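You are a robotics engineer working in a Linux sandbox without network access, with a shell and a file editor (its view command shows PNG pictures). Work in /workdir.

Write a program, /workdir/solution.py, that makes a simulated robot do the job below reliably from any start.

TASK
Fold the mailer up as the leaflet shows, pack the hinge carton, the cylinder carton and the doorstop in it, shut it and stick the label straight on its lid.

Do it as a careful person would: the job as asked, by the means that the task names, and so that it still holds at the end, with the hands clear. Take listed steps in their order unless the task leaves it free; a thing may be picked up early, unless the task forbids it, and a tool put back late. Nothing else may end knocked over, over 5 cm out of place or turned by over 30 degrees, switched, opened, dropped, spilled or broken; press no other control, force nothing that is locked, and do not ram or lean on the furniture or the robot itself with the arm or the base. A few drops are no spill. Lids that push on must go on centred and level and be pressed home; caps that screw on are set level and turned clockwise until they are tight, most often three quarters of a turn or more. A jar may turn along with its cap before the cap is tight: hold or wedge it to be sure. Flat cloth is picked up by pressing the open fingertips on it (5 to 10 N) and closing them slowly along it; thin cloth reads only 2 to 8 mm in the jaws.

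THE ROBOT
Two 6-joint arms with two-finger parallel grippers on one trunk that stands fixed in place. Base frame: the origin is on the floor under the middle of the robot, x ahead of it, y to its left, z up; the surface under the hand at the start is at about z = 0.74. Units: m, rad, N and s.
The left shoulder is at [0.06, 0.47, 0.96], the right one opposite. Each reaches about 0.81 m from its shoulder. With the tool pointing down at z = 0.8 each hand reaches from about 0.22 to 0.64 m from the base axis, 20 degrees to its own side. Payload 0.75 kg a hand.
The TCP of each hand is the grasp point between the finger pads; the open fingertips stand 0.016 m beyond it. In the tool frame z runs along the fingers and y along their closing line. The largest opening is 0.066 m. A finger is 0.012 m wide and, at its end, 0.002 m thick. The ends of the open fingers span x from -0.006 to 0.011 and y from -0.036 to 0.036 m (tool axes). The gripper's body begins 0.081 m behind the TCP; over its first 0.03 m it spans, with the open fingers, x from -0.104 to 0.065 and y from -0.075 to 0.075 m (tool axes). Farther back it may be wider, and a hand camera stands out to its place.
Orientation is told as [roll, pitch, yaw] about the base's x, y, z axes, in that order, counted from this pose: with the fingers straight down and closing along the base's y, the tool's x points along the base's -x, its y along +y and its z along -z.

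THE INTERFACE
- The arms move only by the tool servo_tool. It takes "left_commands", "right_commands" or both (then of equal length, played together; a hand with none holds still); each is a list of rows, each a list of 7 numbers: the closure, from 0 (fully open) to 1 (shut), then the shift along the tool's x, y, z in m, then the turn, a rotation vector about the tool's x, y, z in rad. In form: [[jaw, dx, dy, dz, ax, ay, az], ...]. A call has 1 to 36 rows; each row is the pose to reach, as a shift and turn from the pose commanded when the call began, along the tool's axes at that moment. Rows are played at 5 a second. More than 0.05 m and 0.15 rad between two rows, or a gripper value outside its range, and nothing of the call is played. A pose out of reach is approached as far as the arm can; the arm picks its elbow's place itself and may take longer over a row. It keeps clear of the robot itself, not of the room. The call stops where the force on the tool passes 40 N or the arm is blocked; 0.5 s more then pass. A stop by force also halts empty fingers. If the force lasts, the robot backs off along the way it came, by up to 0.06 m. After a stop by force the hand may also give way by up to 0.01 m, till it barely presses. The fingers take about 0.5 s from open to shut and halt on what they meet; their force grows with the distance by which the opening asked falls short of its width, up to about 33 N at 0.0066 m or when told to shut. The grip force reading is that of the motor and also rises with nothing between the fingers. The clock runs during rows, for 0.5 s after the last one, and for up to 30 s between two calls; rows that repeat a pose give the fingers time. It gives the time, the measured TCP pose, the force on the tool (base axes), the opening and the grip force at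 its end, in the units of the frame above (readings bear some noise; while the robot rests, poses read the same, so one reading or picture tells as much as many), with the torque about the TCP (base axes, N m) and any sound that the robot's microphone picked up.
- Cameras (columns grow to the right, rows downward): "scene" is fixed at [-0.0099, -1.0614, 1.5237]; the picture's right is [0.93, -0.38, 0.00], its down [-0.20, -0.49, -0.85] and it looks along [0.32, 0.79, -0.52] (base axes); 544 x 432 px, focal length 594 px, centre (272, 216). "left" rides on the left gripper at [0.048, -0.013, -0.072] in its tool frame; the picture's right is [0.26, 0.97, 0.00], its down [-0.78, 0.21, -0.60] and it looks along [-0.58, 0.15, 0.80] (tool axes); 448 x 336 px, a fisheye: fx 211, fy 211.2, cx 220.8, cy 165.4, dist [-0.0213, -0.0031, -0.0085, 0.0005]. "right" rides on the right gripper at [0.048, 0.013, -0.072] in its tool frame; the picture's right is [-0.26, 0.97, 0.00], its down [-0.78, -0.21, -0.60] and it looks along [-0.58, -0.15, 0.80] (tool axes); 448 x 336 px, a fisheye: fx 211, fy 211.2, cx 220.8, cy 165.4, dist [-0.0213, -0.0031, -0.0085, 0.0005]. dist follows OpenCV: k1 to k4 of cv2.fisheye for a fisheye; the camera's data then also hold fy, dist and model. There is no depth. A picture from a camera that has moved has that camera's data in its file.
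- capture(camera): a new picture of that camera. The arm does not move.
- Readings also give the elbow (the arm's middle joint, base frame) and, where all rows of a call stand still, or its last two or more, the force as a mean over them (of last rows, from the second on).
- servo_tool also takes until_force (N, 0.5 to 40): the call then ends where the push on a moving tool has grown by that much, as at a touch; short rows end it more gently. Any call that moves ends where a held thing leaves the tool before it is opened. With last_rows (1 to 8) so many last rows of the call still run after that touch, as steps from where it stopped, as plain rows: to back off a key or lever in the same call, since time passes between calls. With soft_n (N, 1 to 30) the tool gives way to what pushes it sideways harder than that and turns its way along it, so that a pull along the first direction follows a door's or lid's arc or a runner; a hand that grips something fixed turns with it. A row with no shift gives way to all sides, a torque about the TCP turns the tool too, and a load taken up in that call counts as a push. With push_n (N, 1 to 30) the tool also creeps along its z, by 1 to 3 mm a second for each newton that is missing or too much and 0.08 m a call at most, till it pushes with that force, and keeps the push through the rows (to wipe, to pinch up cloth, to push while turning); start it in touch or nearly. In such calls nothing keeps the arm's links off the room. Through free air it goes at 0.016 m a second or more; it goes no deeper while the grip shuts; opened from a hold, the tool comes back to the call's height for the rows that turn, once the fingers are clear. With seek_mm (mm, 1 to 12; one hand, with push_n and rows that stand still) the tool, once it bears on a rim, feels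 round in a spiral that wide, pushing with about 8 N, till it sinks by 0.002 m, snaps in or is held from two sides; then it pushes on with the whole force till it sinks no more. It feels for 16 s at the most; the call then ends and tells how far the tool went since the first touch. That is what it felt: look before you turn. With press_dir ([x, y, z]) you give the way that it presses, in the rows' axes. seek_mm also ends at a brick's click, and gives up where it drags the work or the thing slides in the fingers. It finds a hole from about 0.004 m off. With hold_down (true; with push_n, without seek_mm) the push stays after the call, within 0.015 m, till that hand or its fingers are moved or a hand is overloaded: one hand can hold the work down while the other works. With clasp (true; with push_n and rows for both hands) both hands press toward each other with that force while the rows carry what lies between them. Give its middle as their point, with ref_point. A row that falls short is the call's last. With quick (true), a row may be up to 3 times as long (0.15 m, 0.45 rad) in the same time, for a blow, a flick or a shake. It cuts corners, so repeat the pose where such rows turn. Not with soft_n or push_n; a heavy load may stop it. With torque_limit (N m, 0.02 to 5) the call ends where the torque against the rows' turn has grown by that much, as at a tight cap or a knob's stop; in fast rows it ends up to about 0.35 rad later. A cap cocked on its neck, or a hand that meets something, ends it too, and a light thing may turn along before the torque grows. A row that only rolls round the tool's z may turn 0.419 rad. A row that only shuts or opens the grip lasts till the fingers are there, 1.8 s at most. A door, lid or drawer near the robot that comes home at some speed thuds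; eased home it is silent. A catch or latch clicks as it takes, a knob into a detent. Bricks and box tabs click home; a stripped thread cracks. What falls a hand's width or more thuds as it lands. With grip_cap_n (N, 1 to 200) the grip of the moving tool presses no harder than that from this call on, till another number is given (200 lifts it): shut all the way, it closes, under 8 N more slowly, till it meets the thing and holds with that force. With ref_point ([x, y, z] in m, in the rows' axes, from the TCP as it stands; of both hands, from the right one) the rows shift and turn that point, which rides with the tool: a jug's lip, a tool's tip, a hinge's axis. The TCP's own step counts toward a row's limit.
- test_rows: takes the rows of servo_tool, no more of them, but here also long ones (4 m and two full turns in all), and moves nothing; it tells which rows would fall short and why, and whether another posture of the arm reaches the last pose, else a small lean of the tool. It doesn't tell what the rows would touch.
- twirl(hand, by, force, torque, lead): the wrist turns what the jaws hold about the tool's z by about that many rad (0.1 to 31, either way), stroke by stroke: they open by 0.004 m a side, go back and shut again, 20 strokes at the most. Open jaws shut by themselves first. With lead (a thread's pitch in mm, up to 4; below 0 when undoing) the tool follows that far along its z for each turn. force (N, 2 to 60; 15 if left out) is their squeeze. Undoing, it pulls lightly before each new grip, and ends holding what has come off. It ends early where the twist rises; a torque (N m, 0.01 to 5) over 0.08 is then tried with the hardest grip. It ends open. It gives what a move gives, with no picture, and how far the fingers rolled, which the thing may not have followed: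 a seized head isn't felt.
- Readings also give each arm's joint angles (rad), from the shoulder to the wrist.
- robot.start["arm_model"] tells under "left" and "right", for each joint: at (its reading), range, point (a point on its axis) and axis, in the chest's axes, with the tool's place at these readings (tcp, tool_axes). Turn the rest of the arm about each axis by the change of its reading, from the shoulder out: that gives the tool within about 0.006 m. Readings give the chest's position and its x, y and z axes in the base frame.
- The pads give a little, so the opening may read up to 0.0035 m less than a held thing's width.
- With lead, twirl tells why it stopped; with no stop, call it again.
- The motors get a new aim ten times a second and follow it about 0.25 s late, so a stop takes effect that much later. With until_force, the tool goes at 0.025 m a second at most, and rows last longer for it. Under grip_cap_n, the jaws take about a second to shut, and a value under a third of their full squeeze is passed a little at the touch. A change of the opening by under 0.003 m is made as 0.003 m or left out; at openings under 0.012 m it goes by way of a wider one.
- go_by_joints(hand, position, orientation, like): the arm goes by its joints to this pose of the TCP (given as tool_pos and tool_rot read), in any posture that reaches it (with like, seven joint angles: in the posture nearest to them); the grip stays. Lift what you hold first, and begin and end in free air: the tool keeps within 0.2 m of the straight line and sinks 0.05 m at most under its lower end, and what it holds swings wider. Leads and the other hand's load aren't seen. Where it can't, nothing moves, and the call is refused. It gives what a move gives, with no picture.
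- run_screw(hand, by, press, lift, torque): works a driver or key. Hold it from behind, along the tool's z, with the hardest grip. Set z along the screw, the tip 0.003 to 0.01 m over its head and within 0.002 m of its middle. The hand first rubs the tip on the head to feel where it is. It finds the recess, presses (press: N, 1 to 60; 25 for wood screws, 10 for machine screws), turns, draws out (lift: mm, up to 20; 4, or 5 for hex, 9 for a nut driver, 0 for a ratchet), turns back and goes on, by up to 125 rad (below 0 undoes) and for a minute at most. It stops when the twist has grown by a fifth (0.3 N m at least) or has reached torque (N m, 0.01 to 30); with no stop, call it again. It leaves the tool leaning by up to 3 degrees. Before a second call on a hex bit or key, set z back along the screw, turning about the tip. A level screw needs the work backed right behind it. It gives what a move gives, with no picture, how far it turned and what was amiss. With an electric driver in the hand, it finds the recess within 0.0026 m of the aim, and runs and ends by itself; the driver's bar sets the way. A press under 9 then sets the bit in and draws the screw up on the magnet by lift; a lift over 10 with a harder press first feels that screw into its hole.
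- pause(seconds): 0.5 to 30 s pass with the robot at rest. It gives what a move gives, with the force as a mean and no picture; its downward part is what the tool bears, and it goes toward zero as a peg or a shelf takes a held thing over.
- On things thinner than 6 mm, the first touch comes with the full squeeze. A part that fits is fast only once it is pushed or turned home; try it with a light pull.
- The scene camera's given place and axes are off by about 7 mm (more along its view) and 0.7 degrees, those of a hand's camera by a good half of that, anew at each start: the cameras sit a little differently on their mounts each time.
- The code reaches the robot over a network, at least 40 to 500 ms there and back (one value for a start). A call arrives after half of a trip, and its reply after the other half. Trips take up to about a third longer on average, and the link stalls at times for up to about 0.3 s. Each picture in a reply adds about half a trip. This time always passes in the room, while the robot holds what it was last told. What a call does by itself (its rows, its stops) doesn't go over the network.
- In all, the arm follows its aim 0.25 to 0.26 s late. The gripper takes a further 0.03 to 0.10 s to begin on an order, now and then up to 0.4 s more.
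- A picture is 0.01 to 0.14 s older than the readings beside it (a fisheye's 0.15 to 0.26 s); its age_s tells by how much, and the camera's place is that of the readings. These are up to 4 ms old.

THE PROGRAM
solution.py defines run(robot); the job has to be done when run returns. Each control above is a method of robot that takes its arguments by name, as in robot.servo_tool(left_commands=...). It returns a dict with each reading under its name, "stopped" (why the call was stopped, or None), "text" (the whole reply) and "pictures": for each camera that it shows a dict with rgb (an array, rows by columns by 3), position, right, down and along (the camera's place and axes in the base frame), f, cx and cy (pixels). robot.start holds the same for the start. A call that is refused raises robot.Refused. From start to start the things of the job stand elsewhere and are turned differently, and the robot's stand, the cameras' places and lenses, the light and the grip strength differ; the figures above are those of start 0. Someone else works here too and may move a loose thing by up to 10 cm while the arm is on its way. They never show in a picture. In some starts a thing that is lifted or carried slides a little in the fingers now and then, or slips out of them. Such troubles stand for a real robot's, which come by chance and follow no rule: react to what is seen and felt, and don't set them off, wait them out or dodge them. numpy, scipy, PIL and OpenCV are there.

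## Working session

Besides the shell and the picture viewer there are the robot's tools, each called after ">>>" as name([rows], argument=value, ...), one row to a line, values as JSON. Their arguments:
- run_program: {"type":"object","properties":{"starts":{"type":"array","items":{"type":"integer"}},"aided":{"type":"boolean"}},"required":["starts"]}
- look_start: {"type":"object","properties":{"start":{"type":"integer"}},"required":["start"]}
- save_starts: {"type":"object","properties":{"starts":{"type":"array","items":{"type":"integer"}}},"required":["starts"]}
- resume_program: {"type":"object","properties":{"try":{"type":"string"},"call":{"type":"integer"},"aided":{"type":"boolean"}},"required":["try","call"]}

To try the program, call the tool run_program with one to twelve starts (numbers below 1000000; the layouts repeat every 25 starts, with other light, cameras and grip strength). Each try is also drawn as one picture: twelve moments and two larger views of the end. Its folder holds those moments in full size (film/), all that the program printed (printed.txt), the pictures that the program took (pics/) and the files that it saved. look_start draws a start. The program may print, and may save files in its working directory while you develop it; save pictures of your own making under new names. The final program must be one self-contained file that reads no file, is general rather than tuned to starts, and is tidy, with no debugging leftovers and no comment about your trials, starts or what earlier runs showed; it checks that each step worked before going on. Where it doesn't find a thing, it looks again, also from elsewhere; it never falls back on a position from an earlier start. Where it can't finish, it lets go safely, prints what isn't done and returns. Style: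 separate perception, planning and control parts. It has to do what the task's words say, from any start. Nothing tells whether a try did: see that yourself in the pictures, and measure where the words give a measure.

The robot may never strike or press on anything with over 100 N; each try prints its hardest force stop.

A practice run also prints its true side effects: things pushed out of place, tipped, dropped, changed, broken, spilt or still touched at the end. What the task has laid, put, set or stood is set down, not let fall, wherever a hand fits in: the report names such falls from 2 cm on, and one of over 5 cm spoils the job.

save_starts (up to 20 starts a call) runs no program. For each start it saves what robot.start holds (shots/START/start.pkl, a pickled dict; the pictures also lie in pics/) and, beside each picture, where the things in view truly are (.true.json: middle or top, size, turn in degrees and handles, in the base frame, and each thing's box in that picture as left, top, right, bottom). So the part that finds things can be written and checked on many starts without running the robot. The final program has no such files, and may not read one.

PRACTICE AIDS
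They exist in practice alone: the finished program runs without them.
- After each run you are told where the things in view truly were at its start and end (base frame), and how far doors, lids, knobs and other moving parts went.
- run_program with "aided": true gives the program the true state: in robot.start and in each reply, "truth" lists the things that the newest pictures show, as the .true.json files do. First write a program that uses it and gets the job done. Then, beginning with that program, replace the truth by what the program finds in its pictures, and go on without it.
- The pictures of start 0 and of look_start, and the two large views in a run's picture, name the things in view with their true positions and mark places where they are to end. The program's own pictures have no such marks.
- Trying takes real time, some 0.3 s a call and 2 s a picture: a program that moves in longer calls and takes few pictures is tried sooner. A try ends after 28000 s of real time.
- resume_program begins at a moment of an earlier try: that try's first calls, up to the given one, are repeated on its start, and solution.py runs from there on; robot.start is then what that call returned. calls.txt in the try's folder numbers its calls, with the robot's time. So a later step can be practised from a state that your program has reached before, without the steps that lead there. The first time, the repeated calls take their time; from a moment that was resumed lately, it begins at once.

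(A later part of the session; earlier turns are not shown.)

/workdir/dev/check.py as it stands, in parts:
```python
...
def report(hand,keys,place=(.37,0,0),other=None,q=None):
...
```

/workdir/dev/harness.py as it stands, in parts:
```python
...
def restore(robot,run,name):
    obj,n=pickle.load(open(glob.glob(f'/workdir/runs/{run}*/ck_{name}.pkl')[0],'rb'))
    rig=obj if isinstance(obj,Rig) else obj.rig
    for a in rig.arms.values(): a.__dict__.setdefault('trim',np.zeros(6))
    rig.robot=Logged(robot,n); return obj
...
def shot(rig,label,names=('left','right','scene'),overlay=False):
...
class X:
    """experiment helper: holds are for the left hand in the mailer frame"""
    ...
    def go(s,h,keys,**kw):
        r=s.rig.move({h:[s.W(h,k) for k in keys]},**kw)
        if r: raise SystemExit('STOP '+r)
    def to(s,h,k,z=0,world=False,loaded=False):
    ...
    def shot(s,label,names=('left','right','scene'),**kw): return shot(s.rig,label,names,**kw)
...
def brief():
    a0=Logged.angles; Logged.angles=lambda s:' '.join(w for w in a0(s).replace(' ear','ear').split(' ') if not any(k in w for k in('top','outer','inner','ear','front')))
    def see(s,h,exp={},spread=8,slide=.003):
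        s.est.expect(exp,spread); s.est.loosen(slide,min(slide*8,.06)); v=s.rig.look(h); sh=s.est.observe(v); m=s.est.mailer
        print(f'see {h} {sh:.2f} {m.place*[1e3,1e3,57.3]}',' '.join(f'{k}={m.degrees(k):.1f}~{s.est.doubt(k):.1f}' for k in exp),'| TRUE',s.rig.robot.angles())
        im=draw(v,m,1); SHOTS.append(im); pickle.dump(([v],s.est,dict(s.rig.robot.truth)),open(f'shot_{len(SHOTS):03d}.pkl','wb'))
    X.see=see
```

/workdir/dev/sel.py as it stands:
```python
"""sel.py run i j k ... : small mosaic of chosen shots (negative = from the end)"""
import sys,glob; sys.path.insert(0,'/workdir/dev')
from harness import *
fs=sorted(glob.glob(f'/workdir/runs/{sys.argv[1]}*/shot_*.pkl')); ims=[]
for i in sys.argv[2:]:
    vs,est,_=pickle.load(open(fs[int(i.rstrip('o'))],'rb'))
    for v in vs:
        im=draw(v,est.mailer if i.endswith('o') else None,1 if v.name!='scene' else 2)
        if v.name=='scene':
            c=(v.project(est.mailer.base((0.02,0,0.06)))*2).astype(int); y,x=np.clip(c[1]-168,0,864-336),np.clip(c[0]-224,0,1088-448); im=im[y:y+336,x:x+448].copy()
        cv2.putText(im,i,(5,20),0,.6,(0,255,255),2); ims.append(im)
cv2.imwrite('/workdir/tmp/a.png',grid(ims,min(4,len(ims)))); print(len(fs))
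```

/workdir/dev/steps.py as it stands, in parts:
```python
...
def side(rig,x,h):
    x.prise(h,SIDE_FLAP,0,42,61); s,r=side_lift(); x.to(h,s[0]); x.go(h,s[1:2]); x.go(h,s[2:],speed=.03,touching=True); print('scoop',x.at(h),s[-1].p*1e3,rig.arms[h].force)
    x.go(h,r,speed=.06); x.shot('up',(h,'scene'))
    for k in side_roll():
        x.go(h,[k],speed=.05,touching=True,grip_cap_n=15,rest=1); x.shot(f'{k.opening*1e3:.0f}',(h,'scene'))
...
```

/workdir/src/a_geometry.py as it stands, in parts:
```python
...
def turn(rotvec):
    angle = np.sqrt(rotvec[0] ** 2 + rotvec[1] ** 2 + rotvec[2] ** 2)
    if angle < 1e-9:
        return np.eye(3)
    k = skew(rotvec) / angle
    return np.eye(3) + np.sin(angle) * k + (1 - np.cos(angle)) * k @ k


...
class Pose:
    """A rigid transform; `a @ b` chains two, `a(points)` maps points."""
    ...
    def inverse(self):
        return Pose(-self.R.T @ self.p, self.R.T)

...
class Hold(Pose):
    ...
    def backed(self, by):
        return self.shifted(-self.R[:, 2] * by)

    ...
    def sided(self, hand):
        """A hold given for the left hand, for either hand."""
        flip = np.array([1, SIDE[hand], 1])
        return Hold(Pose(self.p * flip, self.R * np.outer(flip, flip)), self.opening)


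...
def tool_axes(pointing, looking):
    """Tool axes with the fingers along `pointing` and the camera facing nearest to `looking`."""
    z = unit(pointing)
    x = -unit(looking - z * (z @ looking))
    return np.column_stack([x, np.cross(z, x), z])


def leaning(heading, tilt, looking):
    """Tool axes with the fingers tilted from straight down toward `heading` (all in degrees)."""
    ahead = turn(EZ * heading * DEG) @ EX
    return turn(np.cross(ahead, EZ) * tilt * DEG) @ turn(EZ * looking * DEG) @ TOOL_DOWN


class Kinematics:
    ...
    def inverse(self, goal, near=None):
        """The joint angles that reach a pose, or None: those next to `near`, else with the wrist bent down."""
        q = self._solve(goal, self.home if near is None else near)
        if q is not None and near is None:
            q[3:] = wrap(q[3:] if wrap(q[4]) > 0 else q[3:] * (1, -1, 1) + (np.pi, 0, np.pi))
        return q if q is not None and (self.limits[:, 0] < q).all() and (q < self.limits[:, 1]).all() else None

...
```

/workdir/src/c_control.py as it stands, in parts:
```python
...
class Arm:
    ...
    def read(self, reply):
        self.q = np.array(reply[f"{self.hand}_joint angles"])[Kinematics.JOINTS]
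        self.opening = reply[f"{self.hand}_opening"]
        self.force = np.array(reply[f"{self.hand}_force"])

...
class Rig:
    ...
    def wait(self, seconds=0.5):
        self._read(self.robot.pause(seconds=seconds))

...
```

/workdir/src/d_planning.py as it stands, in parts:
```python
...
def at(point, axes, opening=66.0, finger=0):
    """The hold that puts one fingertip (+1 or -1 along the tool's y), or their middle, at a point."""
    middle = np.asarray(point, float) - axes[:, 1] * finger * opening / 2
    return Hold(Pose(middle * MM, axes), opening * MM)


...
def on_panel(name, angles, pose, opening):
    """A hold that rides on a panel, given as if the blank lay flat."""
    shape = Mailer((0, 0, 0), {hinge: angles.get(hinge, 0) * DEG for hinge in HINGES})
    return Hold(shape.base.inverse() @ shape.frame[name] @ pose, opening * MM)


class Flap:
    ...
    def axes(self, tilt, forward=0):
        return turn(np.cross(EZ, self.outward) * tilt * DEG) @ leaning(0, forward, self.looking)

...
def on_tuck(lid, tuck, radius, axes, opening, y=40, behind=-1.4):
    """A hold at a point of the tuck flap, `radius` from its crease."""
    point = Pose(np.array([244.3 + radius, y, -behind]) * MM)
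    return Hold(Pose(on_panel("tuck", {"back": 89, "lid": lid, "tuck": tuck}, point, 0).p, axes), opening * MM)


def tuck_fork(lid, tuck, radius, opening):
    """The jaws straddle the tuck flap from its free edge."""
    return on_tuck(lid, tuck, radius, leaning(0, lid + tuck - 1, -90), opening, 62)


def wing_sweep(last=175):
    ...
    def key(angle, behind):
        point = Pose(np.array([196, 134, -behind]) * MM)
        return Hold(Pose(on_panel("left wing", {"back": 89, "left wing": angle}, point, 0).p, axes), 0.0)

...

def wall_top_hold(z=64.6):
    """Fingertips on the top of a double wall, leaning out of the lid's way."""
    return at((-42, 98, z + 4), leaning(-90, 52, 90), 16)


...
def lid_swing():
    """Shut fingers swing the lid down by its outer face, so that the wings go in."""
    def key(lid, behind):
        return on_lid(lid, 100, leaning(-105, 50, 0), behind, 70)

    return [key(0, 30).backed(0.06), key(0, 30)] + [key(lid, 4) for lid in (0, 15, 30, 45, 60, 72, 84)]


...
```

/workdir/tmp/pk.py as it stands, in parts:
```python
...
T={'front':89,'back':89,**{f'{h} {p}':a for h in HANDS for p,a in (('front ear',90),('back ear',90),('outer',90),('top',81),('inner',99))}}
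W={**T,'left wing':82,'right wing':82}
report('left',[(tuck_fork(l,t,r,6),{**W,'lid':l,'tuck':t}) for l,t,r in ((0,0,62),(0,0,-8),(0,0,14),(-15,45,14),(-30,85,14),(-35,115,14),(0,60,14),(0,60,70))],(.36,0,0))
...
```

>>> resume_program(try="055_start21", call=351, aided=true)

```text
start 21: the program ran to its end; ended at 525 s after 59 calls; force stops 0; side effects: order box lid is still touched; picture: runs/056_start21/film.png
truly, at the start (base frame, m): mailer middle [0.353, -0.014, 0.741], turned -85.0 degrees; hinge carton middle [0.369, 0.321, 0.749], turned 62.0 degrees; mailer inside top [0.357, -0.014, 0.743], turned -85.0 degrees; cylinder carton middle [0.471, 0.327, 0.75], turned -37.0 degrees; doorstop middle [0.607, 0.208, 0.75], turned -28.0 degrees; label middle [0.446, -0.392, 0.815], turned -84.0 degrees; mailer right outer wall middle [0.365, -0.149, 0.741], turned to 0.0 degrees (shut 90.0, open 0.0); mailer right front ear middle [0.272, -0.149, 0.741], turned to -0.0 degrees (shut 90.0, open 0.0); mailer right wall top middle [0.368, -0.184, 0.741], turned to 0.0 degrees (shut 90.0, open 0.0); mailer front wall middle [0.26, -0.023, 0.741], turned to 0.0 degrees (shut 90.0, open 0.0); mailer right back ear middle [0.455, -0.133, 0.741], turned to 0.0 degrees (shut 90.0, open 0.0); mailer right inner wall middle [0.371, -0.218, 0.741], turned to 0.0 degrees (shut 90.0, open 0.0); mailer back wall middle [0.445, -0.006, 0.741], turned to -0.0 degrees (shut 90.0, open 0.0); mailer left outer wall middle [0.341, 0.12, 0.741], turned to 0.0 degrees (shut 90.0, open 0.0); mailer left front ear middle [0.25, 0.104, 0.741], turned to -0.0 degrees (shut 90.0, open 0.0); mailer right lid wing middle [0.547, -0.113, 0.741], turned to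 0.0 degrees (shut 90.0, open 0.0)
truly, at the end (base frame, m): mailer middle [0.388, 0.038, 0.741], turned -78.0 degrees; hinge carton middle [0.38, 0.084, 0.752], turned 10.0 degrees; mailer inside top [0.392, 0.038, 0.743], turned -78.0 degrees; cylinder carton middle [0.471, 0.327, 0.75], turned -37.0 degrees; doorstop middle [0.607, 0.208, 0.75], turned -28.0 degrees; label middle [0.446, -0.392, 0.815], turned -84.0 degrees; mailer tuck flap middle [0.322, 0.024, 0.867], turned to 40.6 degrees (shut 90.0, open 0.0); mailer lid middle [0.398, 0.04, 0.837], turned to 55.5 degrees (shut 90.0, open 0.0); mailer left lid wing middle [0.365, 0.128, 0.818], turned to 88.2 degrees (shut 90.0, open 0.0); mailer right lid wing middle [0.403, -0.054, 0.818], turned to 88.2 degrees (shut 90.0, open 0.0); mailer right wall top middle [0.408, -0.06, 0.805], turned to 81.0 degrees (shut 90.0, open 0.0); mailer front wall middle [0.328, 0.025, 0.773], turned to 90.4 degrees (shut 90.0, open 0.0); mailer left wall top middle [0.367, 0.136, 0.805], turned to 81.1 degrees (shut 90.0, open 0.0); mailer right outer wall middle [0.409, -0.064, 0.773], turned to 89.6 degrees (shut 90.0, open 0.0); mailer left inner wall middle [0.368, 0.132, 0.775], turned to 98.2 degrees (shut 90.0, open 0.0); mailer left outer wall middle [0.367, 0.139, 0.773], turned to 89.6 degrees (shut 90.0, open 0.0)
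truly, parts that move: mailer right outer wall turns from 90 (shut) to 0 (open) degrees: 0 at the start, 0 to 90.4 on the way, 89.6 at the end; mailer right front ear turns from 90 (shut) to 0 (open) degrees: -0 at the start, -0 to -0 on the way, -0 at the end; mailer right wall top turns from 90 (shut) to 0 (open) degrees: 0 at the start, 0 to 81 on the way, 81 at the end; mailer front wall turns from 90 (shut) to 0 (open) degrees: 0 at the start, 0 to 90.4 on the way, 90.4 at the end; mailer right back ear turns from 90 (shut) to 0 (open) degrees: 0 at the start, 0 to 90 on the way, 89.6 at the end; mailer right inner wall turns from 90 (shut) to 0 (open) degrees: 0 at the start, 0 to 98.5 on the way, 98.2 at the end; mailer back wall turns from 90 (shut) to 0 (open) degrees: -0 at the start, -0 to 91.2 on the way, 91.2 at the end; mailer left outer wall turns from 90 (shut) to 0 (open) degrees: 0 at the start, 0 to 89.6 on the way, 89.6 at the end
tuck mailer [0.374, 0.003, 0.741] -3.0 t0 tuck=105 Lwing=87 lid=-6 Rwing=83
free mailer [0.374, 0.004, 0.741] -4.0 t0 tuck=53 Rwing=83 Lwing=87 lid=1 back=90
see left 0.70 [377.2   8.2  -2.9] tuck=56.0~8.0 lid=3.3~4.2 | TRUE mailer [0.374, 0.004, 0.741] -4.0 t0 Rwing=83 Lwing=87 tuck=53 lid=1 back=90
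see right 0.76 [375.6   9.7  -3. ] tuck=56.0~8.0 lid=1.2~1.8 | TRUE mailer [0.374, 0.004, 0.741] -4.0 t0 Rwing=83 Lwing=87 tuck=53 lid=1 back=90
CHECKPOINT tucked call 364 t=489.3
45 mailer [0.327, 0.023, 0.741] 15.0 t0 lid=5 Lwing=86 tuck=52 Rwing=83 back=91
84 | mailer [0.295, 0.016, 0.741] 20.0 t0 lid=2 Lwing=86 Rwing=83 back=91 | l:[-34.5  70.   84.1] Fz3 o0.0 r:[-40.4 -94.7  63.8] Fz4 o16.0
rest | mailer [0.294, 0.016, 0.741] 21.0 t0 Rwing=83 lid=2 tuck=52 Lwing=86 back=91 | l:[ 28.1 107.5 183.9] Fz-5 o0.0 r:[-40.4 -94.7  63.8] Fz4 o16.0
see left 0.01 [375.6   9.7  -3. ] lid=46.0~8.0 tuck=56.0~8.0 | TRUE mailer [0.294, 0.016, 0.741] 21.0 t0 tuck=53 Rwing=83 lid=8 Lwing=86 back=91
CHECKPOINT swung call 375 t=504.6
lid mailer [0.35, 0.031, 0.741] 13.0 t0 tuck=55 lid=47 Rwing=88 Lwing=88 back=91
lid mailer [0.358, 0.034, 0.741] 13.0 t0 tuck=54 lid=52 Rwing=88 Lwing=88 back=91
lid mailer [0.367, 0.036, 0.741] 13.0 t0 tuck=54 lid=59 Rwing=88 Lwing=88
lid mailer [0.376, 0.037, 0.741] 12.0 t0 tuck=53 lid=64 Rwing=88 Lwing=88
lid | mailer [0.386, 0.038, 0.741] 12.0 t0 tuck=53 lid=68 Rwing=88 Lwing=88 | l:[-31.4  43.2 117.6] Fz2 o33.1 r:[-40.3 -94.8  63.5] Fz3 o16.0
lid mailer [0.386, 0.038, 0.741] 12.0 t0 tuck=53 lid=75 Rwing=89 Lwing=89 back=91
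lid | mailer [0.386, 0.038, 0.741] 12.0 t0 tuck=53 lid=82 Rwing=89 Lwing=89 back=91 | l:[-37.3  42.6  90.9] Fz4 o35.7 r:[-40.6 -95.   62.6] Fz2 o16.0
85 mailer [0.387, 0.038, 0.741] 12.0 t0 tuck=53 lid=82 Rwing=89 Lwing=89 back=91
pressed | mailer [0.388, 0.038, 0.741] 12.0 t0 tuck=40 lid=87 Lwing=89 Rwing=89 back=91 | l:[-42.8  42.5  73.2] Fz11 o34.4 r:[-40.6 -95.   62.6] Fz2 o16.0
free | mailer [0.388, 0.038, 0.741] 12.0 t0 tuck=41 lid=56 Lwing=88 Rwing=88 back=91 | l:[-33.   45.3 127.3] Fz-4 o35.2 r:[-42.3 -96.7 116.5] Fz-6 o16.0
CHECKPOINT shut call 410 t=524.4
heard: click, clickheard: click, click
```

```bash
cd /workdir; python dev/sel.py 056 0o 1o 2 -1; ls runs/056_start21/film
```

```text
9
00_396s.png
01_446s.png
02_470s.png
03_483s.png
04_498s.png
05_507s.png
06_508s.png
07_510s.png
08_513s.png
09_517s.png
10_519s.png
11_525s.png
```

View /workdir/tmp/a.png

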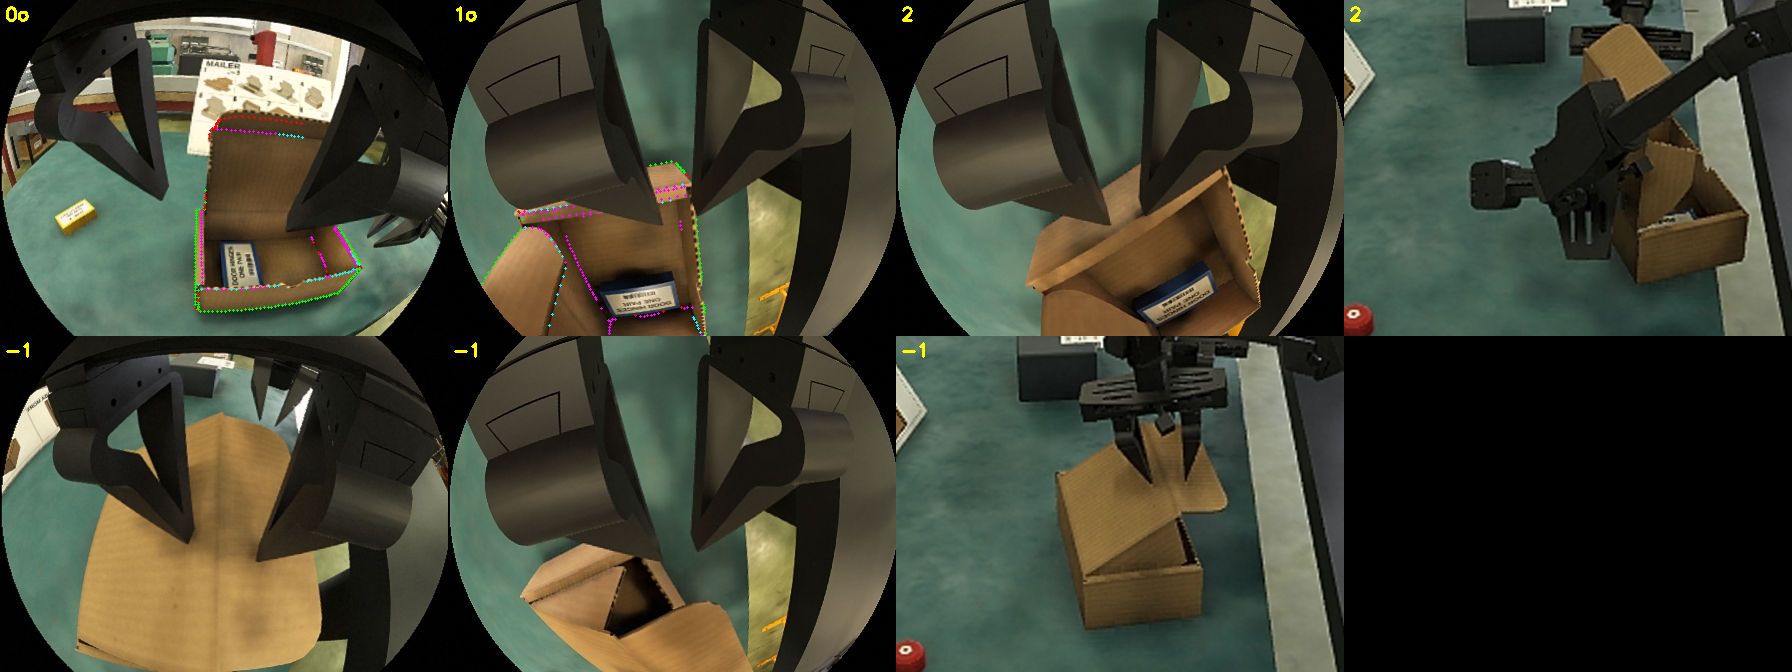

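```bash
cd /workdir
cat > solution.py <<'EOF'
import sys; sys.path.insert(0,'/workdir/dev')
from steps import *
def run(robot):
    rig=restore(robot,'056','tucked'); x=X(rig); brief()
    rig.wait(); x.shot('held',(R,'scene'))
    K=lid_swing(); x.to(L,K[0]); x.shot('there',(L,R,'scene'))
    for k in K[1:5]: x.go(L,[k],speed=.05); x.shot('k',(L,R,'scene'))
EOF
```

```text
(no output)
```

>>> resume_program(try="056_start21", call=364, aided=true)

```text
start 21: the program ran to its end; ended at 502 s after 23 calls; force stops 0; side effects: order box lid is still touched; order box right side is still touched; picture: runs/057_start21/film.png
truly, at the start (base frame, m): mailer middle [0.353, -0.014, 0.741], turned -85.0 degrees; hinge carton middle [0.369, 0.321, 0.749], turned 62.0 degrees; mailer inside top [0.357, -0.014, 0.743], turned -85.0 degrees; cylinder carton middle [0.471, 0.327, 0.75], turned -37.0 degrees; doorstop middle [0.607, 0.208, 0.75], turned -28.0 degrees; label middle [0.446, -0.392, 0.815], turned -84.0 degrees; mailer right outer wall middle [0.365, -0.149, 0.741], turned to 0.0 degrees (shut 90.0, open 0.0); mailer right front ear middle [0.272, -0.149, 0.741], turned to -0.0 degrees (shut 90.0, open 0.0); mailer right wall top middle [0.368, -0.184, 0.741], turned to 0.0 degrees (shut 90.0, open 0.0); mailer front wall middle [0.26, -0.023, 0.741], turned to 0.0 degrees (shut 90.0, open 0.0); mailer right back ear middle [0.455, -0.133, 0.741], turned to 0.0 degrees (shut 90.0, open 0.0); mailer right inner wall middle [0.371, -0.218, 0.741], turned to 0.0 degrees (shut 90.0, open 0.0); mailer back wall middle [0.445, -0.006, 0.741], turned to -0.0 degrees (shut 90.0, open 0.0); mailer left outer wall middle [0.341, 0.12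, 0.741], turned to 0.0 degrees (shut 90.0, open 0.0); mailer left front ear middle [0.25, 0.104, 0.741], turned to -0.0 degrees (shut 90.0, open 0.0); mailer right lid wing middle [0.547, -0.113, 0.741], turned to 0.0 degrees (shut 90.0, open 0.0)
truly, at the end (base frame, m): mailer middle [0.348, 0.022, 0.742], turned -80.0 degrees; hinge carton middle [0.348, 0.065, 0.752], turned 7.0 degrees; mailer inside top [0.352, 0.023, 0.743], turned -80.0 degrees; cylinder carton middle [0.471, 0.327, 0.75], turned -37.0 degrees; doorstop middle [0.607, 0.208, 0.75], turned -28.0 degrees; label middle [0.446, -0.392, 0.815], turned -84.0 degrees; mailer right wall top middle [0.365, -0.076, 0.805], turned to 81.0 degrees (shut 90.0, open 0.0); mailer right outer wall middle [0.366, -0.08, 0.773], turned to 89.6 degrees (shut 90.0, open 0.0); mailer right inner wall middle [0.365, -0.073, 0.775], turned to 98.3 degrees (shut 90.0, open 0.0); mailer left lid wing middle [0.362, 0.119, 0.862], turned to 86.6 degrees (shut 90.0, open 0.0); mailer lid middle [0.4, 0.031, 0.864], turned to 5.8 degrees (shut 90.0, open 0.0); mailer tuck flap middle [0.369, 0.026, 0.937], turned to 52.5 degrees (shut 90.0, open 0.0); mailer right lid wing middle [0.394, -0.066, 0.862], turned to 83.1 degrees (shut 90.0, open 0.0); mailer left wall top middle [0.332, 0.121, 0.805], turned to 81.0 degrees (shut 90.0, open 0.0); mailer front wall middle [0.287, 0.012, 0.773], turned to 89.5 degrees (shut 90.0, open 0.0); mailer back wall middle [0.408, 0.033, 0.773], turned to 91.2 degrees (shut 90.0, open 0.0)
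truly, parts that move: mailer right outer wall turns from 90 (shut) to 0 (open) degrees: 0 at the start, 0 to 90.4 on the way, 89.6 at the end; mailer right front ear turns from 90 (shut) to 0 (open) degrees: -0 at the start, -0 to 90 on the way, 89.6 at the end; mailer right wall top turns from 90 (shut) to 0 (open) degrees: 0 at the start, 0 to 81 on the way, 81 at the end; mailer front wall turns from 90 (shut) to 0 (open) degrees: 0 at the start, 0 to 89.5 on the way, 89.5 at the end; mailer right back ear turns from 90 (shut) to 0 (open) degrees: 0 at the start, 0 to 0 on the way, 0 at the end; mailer right inner wall turns from 90 (shut) to 0 (open) degrees: 0 at the start, 0 to 98.5 on the way, 98.3 at the end; mailer back wall turns from 90 (shut) to 0 (open) degrees: -0 at the start, -0 to 91.2 on the way, 91.2 at the end; mailer left outer wall turns from 90 (shut) to 0 (open) degrees: 0 at the start, 0 to 0 on the way, 0 at the end
held | mailer [0.375, 0.006, 0.741] -4.0 t0 Rwing=83 Lwing=87 tuck=53 back=90 lid=1 | l:[-81.3  87.1 188.4] Fz-1 o65.7 r:[-38.2 -94.5  70.4] Fz13 o16.0
there | mailer [0.375, 0.006, 0.741] -4.0 t0 Rwing=83 Lwing=87 tuck=53 back=90 lid=1 | l:[107.4 116.2 198.3] Fz1 o0.0 r:[-37.8 -94.1  70.1] Fz11 o16.0
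k | mailer [0.375, 0.007, 0.741] -4.0 t0 Lwing=87 Rwing=83 lid=1 tuck=53 | l:[ 94.4  71.  163. ] Fz4 o0.0 r:[-37.8 -94.1  70.1] Fz11 o16.0
k | mailer [0.375, 0.007, 0.741] -4.0 t0 Lwing=87 Rwing=83 tuck=53 lid=1 | l:[ 70.2  70.3 163.3] Fz-2 o0.0 r:[-37.5 -93.9  70.3] Fz11 o16.0
k | mailer [0.367, 0.013, 0.742] 1.0 t0 Lwing=87 lid=6 tuck=53 Rwing=83 | l:[ 45.   71.2 162.5] Fz-2 o0.0 r:[-38.6 -92.8  70.4] Fz7 o16.0
k | mailer [0.348, 0.022, 0.742] 10.0 t0 Lwing=87 lid=6 tuck=52 Rwing=83 back=91 | l:[ 20.7  70.8 155.1] Fz-3 o0.0 r:[-39.9 -94.1  65.8] Fz5 o16.0
```

```bash
cd /workdir
python - <<'EOF'
s=open('src/d_planning.py').read()
i=s.index('def wall_top_hold')
s=s[:i]+'''def tuck_pinch(lid, tuck, opening, y=72):
    """The hold on the tuck flap from its side."""
    return on_tuck(lid, tuck, 31, turn(-EY * (lid + tuck - 1) * DEG) @ tool_axes(-EY, -EZ), opening, y)


def backstop(gap=0):
    """Open fingers behind the back wall, so that the box cannot slide away."""
    return at((68 + gap, 25, 36), tool_axes(np.array([-0.45, -0.45, -0.77]), np.array([1, 0, 0.0])), 66)


def on_lid(lid, radius, behind, y):
    """A point of the lid's outer face, `radius` from its crease."""
    return on_panel("lid", {"back": 89, "lid": lid}, Pose(np.array([124.7 + radius, y, -behind]) * MM), 0).p / MM


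def lid_cradle(start):
    """One finger folds the tuck flap and leads it in behind the front wall; the other shuts the lid."""
    y = -25

    def on_flap(lid, tuck, radius):
        return on_tuck(lid, tuck, radius, np.eye(3), 0, y, 1).p / MM

    def both(lid, tuck, radius, off):
        rear, front = on_lid(lid, np.interp(lid, (50, 70), (100, 90)), off, y), on_flap(lid, tuck, radius)
        x, _, z = rear - front
        return at((rear + front) / 2, leaning(0, np.arctan2(z, x) / DEG, -90), np.hypot(x, z))

    def rear_only(lid, tilt):
        return at(on_lid(lid, 90, 0, y), leaning(0, tilt, -90), 34, 1)

    lower = [at(on_flap(lid, 52, 24), leaning(0, 0, -90), 48, -1) for lid in np.linspace(min(start, 42), 43, 3)]
    fold = [both(*row) for row in ((47, 58, 26, 10), (49, 68, 27, 9), (51, 83, 28, 7), (53, 98, 29, 4),
                                   (55, 113, 30, 1), (62, 114, 30, 0), (70, 112, 28, 0))]
    return [lower[0].backed(0.05)] + lower + fold, [rear_only(77, 15), rear_only(85, -8), rear_only(91, -10)]
'''
open('src/d_planning.py','w').write(s)
EOF
cat > tmp/t1.py <<'EOF'
import sys; sys.path.insert(0,'/workdir/dev')
from check import *
T={'front':89,'back':89,'left wing':87,'right wing':87}
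for h in HANDS: T.update({f'{h} front ear':90,f'{h} back ear':90,f'{h} outer':90,f'{h} top':81,f'{h} inner':99})
P=(.365,0,0); O=backstop().sided('right')
K=[(0,0,30,115),(0,0,30,72),(0,0,0,72),(15,20,0,72),(30,55,0,72),(40,98,0,72),(50,70,0,72),(62,50,0,72),(35,50,0,72),(35,50,16,115)]
report('left',[(tuck_pinch(l,t,o,y),{**T,'lid':l,'tuck':t}) for l,t,o,y in K],P,other=tuck_fork(0,0,-8,0).sided('right'))
print(); report('left',[(k,{**T,'lid':l,'tuck':52}) for k,l in((backstop(20).backed(.05),30),(backstop(20),30),(backstop(),30),(backstop(),10))],P)
a,b=lid_cradle(32); print()
report('left',[(k,{**T,'tuck':t,'lid':l}) for k,(l,t) in zip(a+b,[(32,52),(32,52),(37,52),(43,52),(47,58),(49,68),(51,83),(53,98),(55,113),(62,114),(70,112),(77,97),(85,92),(91,90)])],P,other=O)
print(O.inverse()(O((0,.033,0))), backstop()([(0,.033,0),(0,-.033,0)])*1e3)
EOF
python tmp/t1.py | cut -c1-150
```

```text
[ 65.2 115.  215.2]    o30 z105/105 st 231 q3 1.91 q4 1.9 q5 1.35 q6 0.7 oth67
[ 65.2  72.  215.2]    o30 z105/105 st 231 q3 1.84 q4 1.9 q5 1.28 q6 0.7 oth46
[ 65.2  72.  215.2]    o 0 z105/105 st 231 q3 1.84 q4 1.9 q5 1.28 q6 0.7 oth46 tuck:f--1 tuck:f+-1
[ 16.3  72.  206.3]    o 0 z103/103 st 240 q3 2.01 q4 2.0 q5 1.29 q6 -0.1 oth49 tuck:f+-1 tuck:f--1
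[-26.2  72.  172.4]    o 0 z 93/ 93 st 126 q3 2.14 q4 2.1 q5 1.34 q6 -1.1 oth78 tuck:f+-1 tuck:f--1
[-33.8  72.  134.9]    o 0 z 61/ 61 st  97 q3 2.15 q4 2.1 q5 1.39 q6 -2.1 oth93 tuck:f--1 tuck:f+-1 Lwing:f+-0
[-54.8  72.  128. ]    o 0 z 47/ 47 st  74 q3 2.20 q4 2.2 q5 1.41 q6 -1.9 oth103 tuck:f--1 tuck:f+-1 Lwing:f++7
[-70.9  72.  111.5]    o 0 z 30/ 30 st  54 q3 2.23 q4 2.2 q5 1.45 q6 -1.8 oth108 tuck:f--1 tuck:f+-1
[-35.1  72.  167. ]    o 0 z 87/ 87 st 117 q3 2.17 q4 2.1 q5 1.35 q6 -1.1 oth82 tuck:f--1 tuck:f+-1
[-35.1 115.  167. ]    o16 z 87/ 87 st 117 q3 2.25 q4 2.0 q5 1.41 q6 -1.1 oth89

NOIK at first
[110.5  47.5  74.5]    o66 z 55/ 85 st 296 NOIK 
[88. 25. 36.]          o66 z 16/ 47 st 260 NOIK 
[68. 25. 36.]          o66 z 16/ 47 st 240 q3 0.66 q4 0.7 q5 1.46 q6 0.4  back:f--0 back:f++0 lid:f-+1 lid:eye+6 Lwing:eye+7
[68. 25. 36.]          o66 z 16/ 47 st 240 q3 0.66 q4 0.7 q5 1.46 q6 0.4  back:f--0 back:f++0 lid:eye-5 lid:f-+1 Lwing:eye-4

NOIK at first
[  1.5 -25.  222.4]    o48 z222/300 st 999 NOIK oth62
[  1.5 -25.  172.4]    o48 z172/250 st 999 NOIK oth40 tuck:f-+1
[ -8.5 -25.  163.8]    o48 z164/242 st 999 q3 0.40 q4 -0.0 q5 1.74 q6 -0.5 oth36 tuck:f-+0
[-17.5 -25.  154.2]    o48 z154/232 st 999 q3 0.56 q4 -0.0 q5 1.64 q6 -0.5 oth38 tuck:f-+1
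[-25.3 -25.  143. ]    o48 z142/220 st 999 q3 0.62 q4 0.0 q5 1.61 q6 -0.5 oth40 lid:f++8 tuck:f-+1
[-28.2 -25.  137.1]    o47 z135/212 st 999 q3 0.81 q4 -0.1 q5 1.45 q6 -0.5 oth42 lid:f++7 tuck:f-+1
[-29.7 -25.  129.6]    o44 z124/192 st 999 q3 0.98 q4 -0.2 q5 1.29 q6 -0.4 oth44 lid:f++6 tuck:f-+1
[-30.  -25.  121.9]    o40 z114/170 st 136 q3 1.10 q4 -0.4 q5 1.18 q6 -0.2 oth45 lid:f++3 tuck:f-+1
[-29.1 -25.  115. ]    o33 z105/146 st 125 q3 1.20 q4 -0.6 q5 1.10 q6 -0.1 oth47 lid:f++1 tuck:f-+1
[-33.  -25.  102.1]    o34 z 92/130 st 104 q3 1.23 q4 -0.6 q5 1.07 q6 -0.0 oth51 lid:f++1 tuck:f-+1
[-35.9 -25.   88.8]    o35 z 78/120 st  45 q3 1.23 q4 -0.6 q5 1.06 q6 -0.0 oth54 lid:f++1 tuck:f-+1
[-40.8 -25.   83.3]    o34 z 78/145 st 102 q3 1.09 q4 -0.3 q5 1.16 q6 -0.3 oth43 lid:f++0 lid:f-+7 tuck:f-+1
[-43.6 -25.   77.8]    o34 z 75/150 st 119 q3 0.75 q4 0.1 q5 1.49 q6 -0.5 oth11 lid:f+-0 lid:f-+4 tuck:f-+3
[-44.1 -25.   68.9]    o34 z 66/138 st 119 q3 0.72 q4 0.1 q5 1.50 q6 -0.6 oth6 front:f-+7 lid:f+-0 lid:f-+5 tuck:f-+6
[-0.  0.  0.] [[68.  53.5 19.3]
 [68.  -3.5 52.7]]
```

```bash
cd /workdir; python - <<'EOF'
s=open('src/d_planning.py').read()
s=s.replace("at((68 + gap, 25, 36), tool_axes(np.array([-0.45, -0.45, -0.77]), np.array([1, 0, 0.0])), 66)","at((68 + gap, 12, 33), tool_axes(np.array([-0.38, -0.6, -0.7]), EX), 54)")
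s=s.replace("    y = -25\n","    y = -6\n\n    def axes(tilt):\n        return turn(-EY * tilt * DEG) @ leaning(-90, 14, -90)\n")
s=s.replace("leaning(0, np.arctan2(z, x) / DEG, -90)","axes(np.arctan2(z, x) / DEG)").replace("on_lid(lid, 90, 0, y), leaning(0, tilt, -90)","on_lid(lid, 90, 0, y), axes(tilt)").replace("leaning(0, 0, -90), 48, -1)","axes(10), 48, -1)")
s=s.replace("rear_only(85, -8), rear_only(91, -10)","rear_only(85, 0), rear_only(91, -5)")
open('src/d_planning.py','w').write(s)
EOF
python tmp/t1.py | cut -c1-150 | tail -n +12
```

```text
[107.1  42.1  68.1]    o54 z 48/ 66 st 285 q3 0.76 q4 0.8 q5 1.39 q6 0.2 
[88. 12. 33.]          o54 z 13/ 31 st 252 q3 0.74 q4 0.8 q5 1.31 q6 0.2  lid:eye+7 Lwing:eye+8
[68. 12. 33.]          o54 z 13/ 31 st 232 q3 0.92 q4 0.9 q5 1.24 q6 0.1  back:f--0 back:f++0 lid:eye-4 lid:f-+1 Lback ear:f++8 Louter:f++8 Lwing:eye-
[68. 12. 33.]          o54 z 13/ 31 st 232 q3 0.92 q4 0.9 q5 1.24 q6 0.1  back:f--0 back:f++0 lid:eye-12 lid:f-+1 Lback ear:f++8 Louter:f++8 Lwing:eye

[ -7.3   6.1 224.4]    o48 z219/280 st 999 q3 1.17 q4 -0.0 q5 1.19 q6 -0.6 oth67
[  1.1  -6.  176.6]    o48 z171/232 st 999 q3 1.19 q4 -0.0 q5 1.08 q6 -0.6 oth46 tuck:f--0
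[ -8.8  -6.  167.9]    o48 z162/224 st 999 q3 1.24 q4 -0.0 q5 1.04 q6 -0.6 oth52 tuck:f--1
[-17.9  -6.  158.4]    o48 z153/214 st 999 q3 1.29 q4 -0.0 q5 1.01 q6 -0.5 oth57 tuck:f--0
[-25.3  -6.  143. ]    o48 z141/203 st 999 q3 1.19 q4 0.2 q5 1.14 q6 -0.6 oth44 lid:f++6 tuck:f-+0
[-28.2  -6.  137.1]    o47 z134/196 st 999 q3 1.30 q4 0.1 q5 1.01 q6 -0.6 oth46 lid:f++6 tuck:f-+0
[-29.7  -6.  129.6]    o44 z122/183 st 999 q3 1.42 q4 -0.1 q5 0.86 q6 -0.4 oth43 lid:f++4 tuck:f-+1
[-30.   -6.  121.9]    o40 z112/161 st 134 q3 1.51 q4 -0.4 q5 0.75 q6 -0.3 oth41 lid:f++3 tuck:f-+0
[-29.1  -6.  115. ]    o33 z104/138 st 125 q3 1.59 q4 -0.7 q5 0.68 q6 0.0 oth44 lid:f++1 tuck:f-+1
[-33.   -6.  102.1]    o34 z 91/122 st  99 q3 1.61 q4 -0.8 q5 0.66 q6 0.1 oth48 lid:f+-0 tuck:f-+1
[-35.9  -6.   88.8]    o35 z 77/112 st  46 q3 1.62 q4 -0.7 q5 0.64 q6 0.1 oth51 lid:f+-0 tuck:f-+1
[-40.8  -6.   83.3]    o34 z 77/135 st  98 q3 1.50 q4 -0.2 q5 0.72 q6 -0.4 oth48 lid:f+-1 lid:f-+7 tuck:f-+0
[-43.8  -6.   75.4]    o34 z 74/137 st 108 q3 1.36 q4 0.2 q5 0.91 q6 -0.6 oth31 lid:f+-1 lid:f-+4 tuck:f-+3
[-44.3  -6.   67.5]    o34 z 65/126 st 110 q3 1.31 q4 0.2 q5 0.97 q6 -0.7 oth26 front:f-+3 lid:f+-1 lid:f-+5 tuck:f-+3
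[-0.  0.  0.] [[ 68.   37.1  11.5]
 [ 68.  -13.1  54.5]]
```

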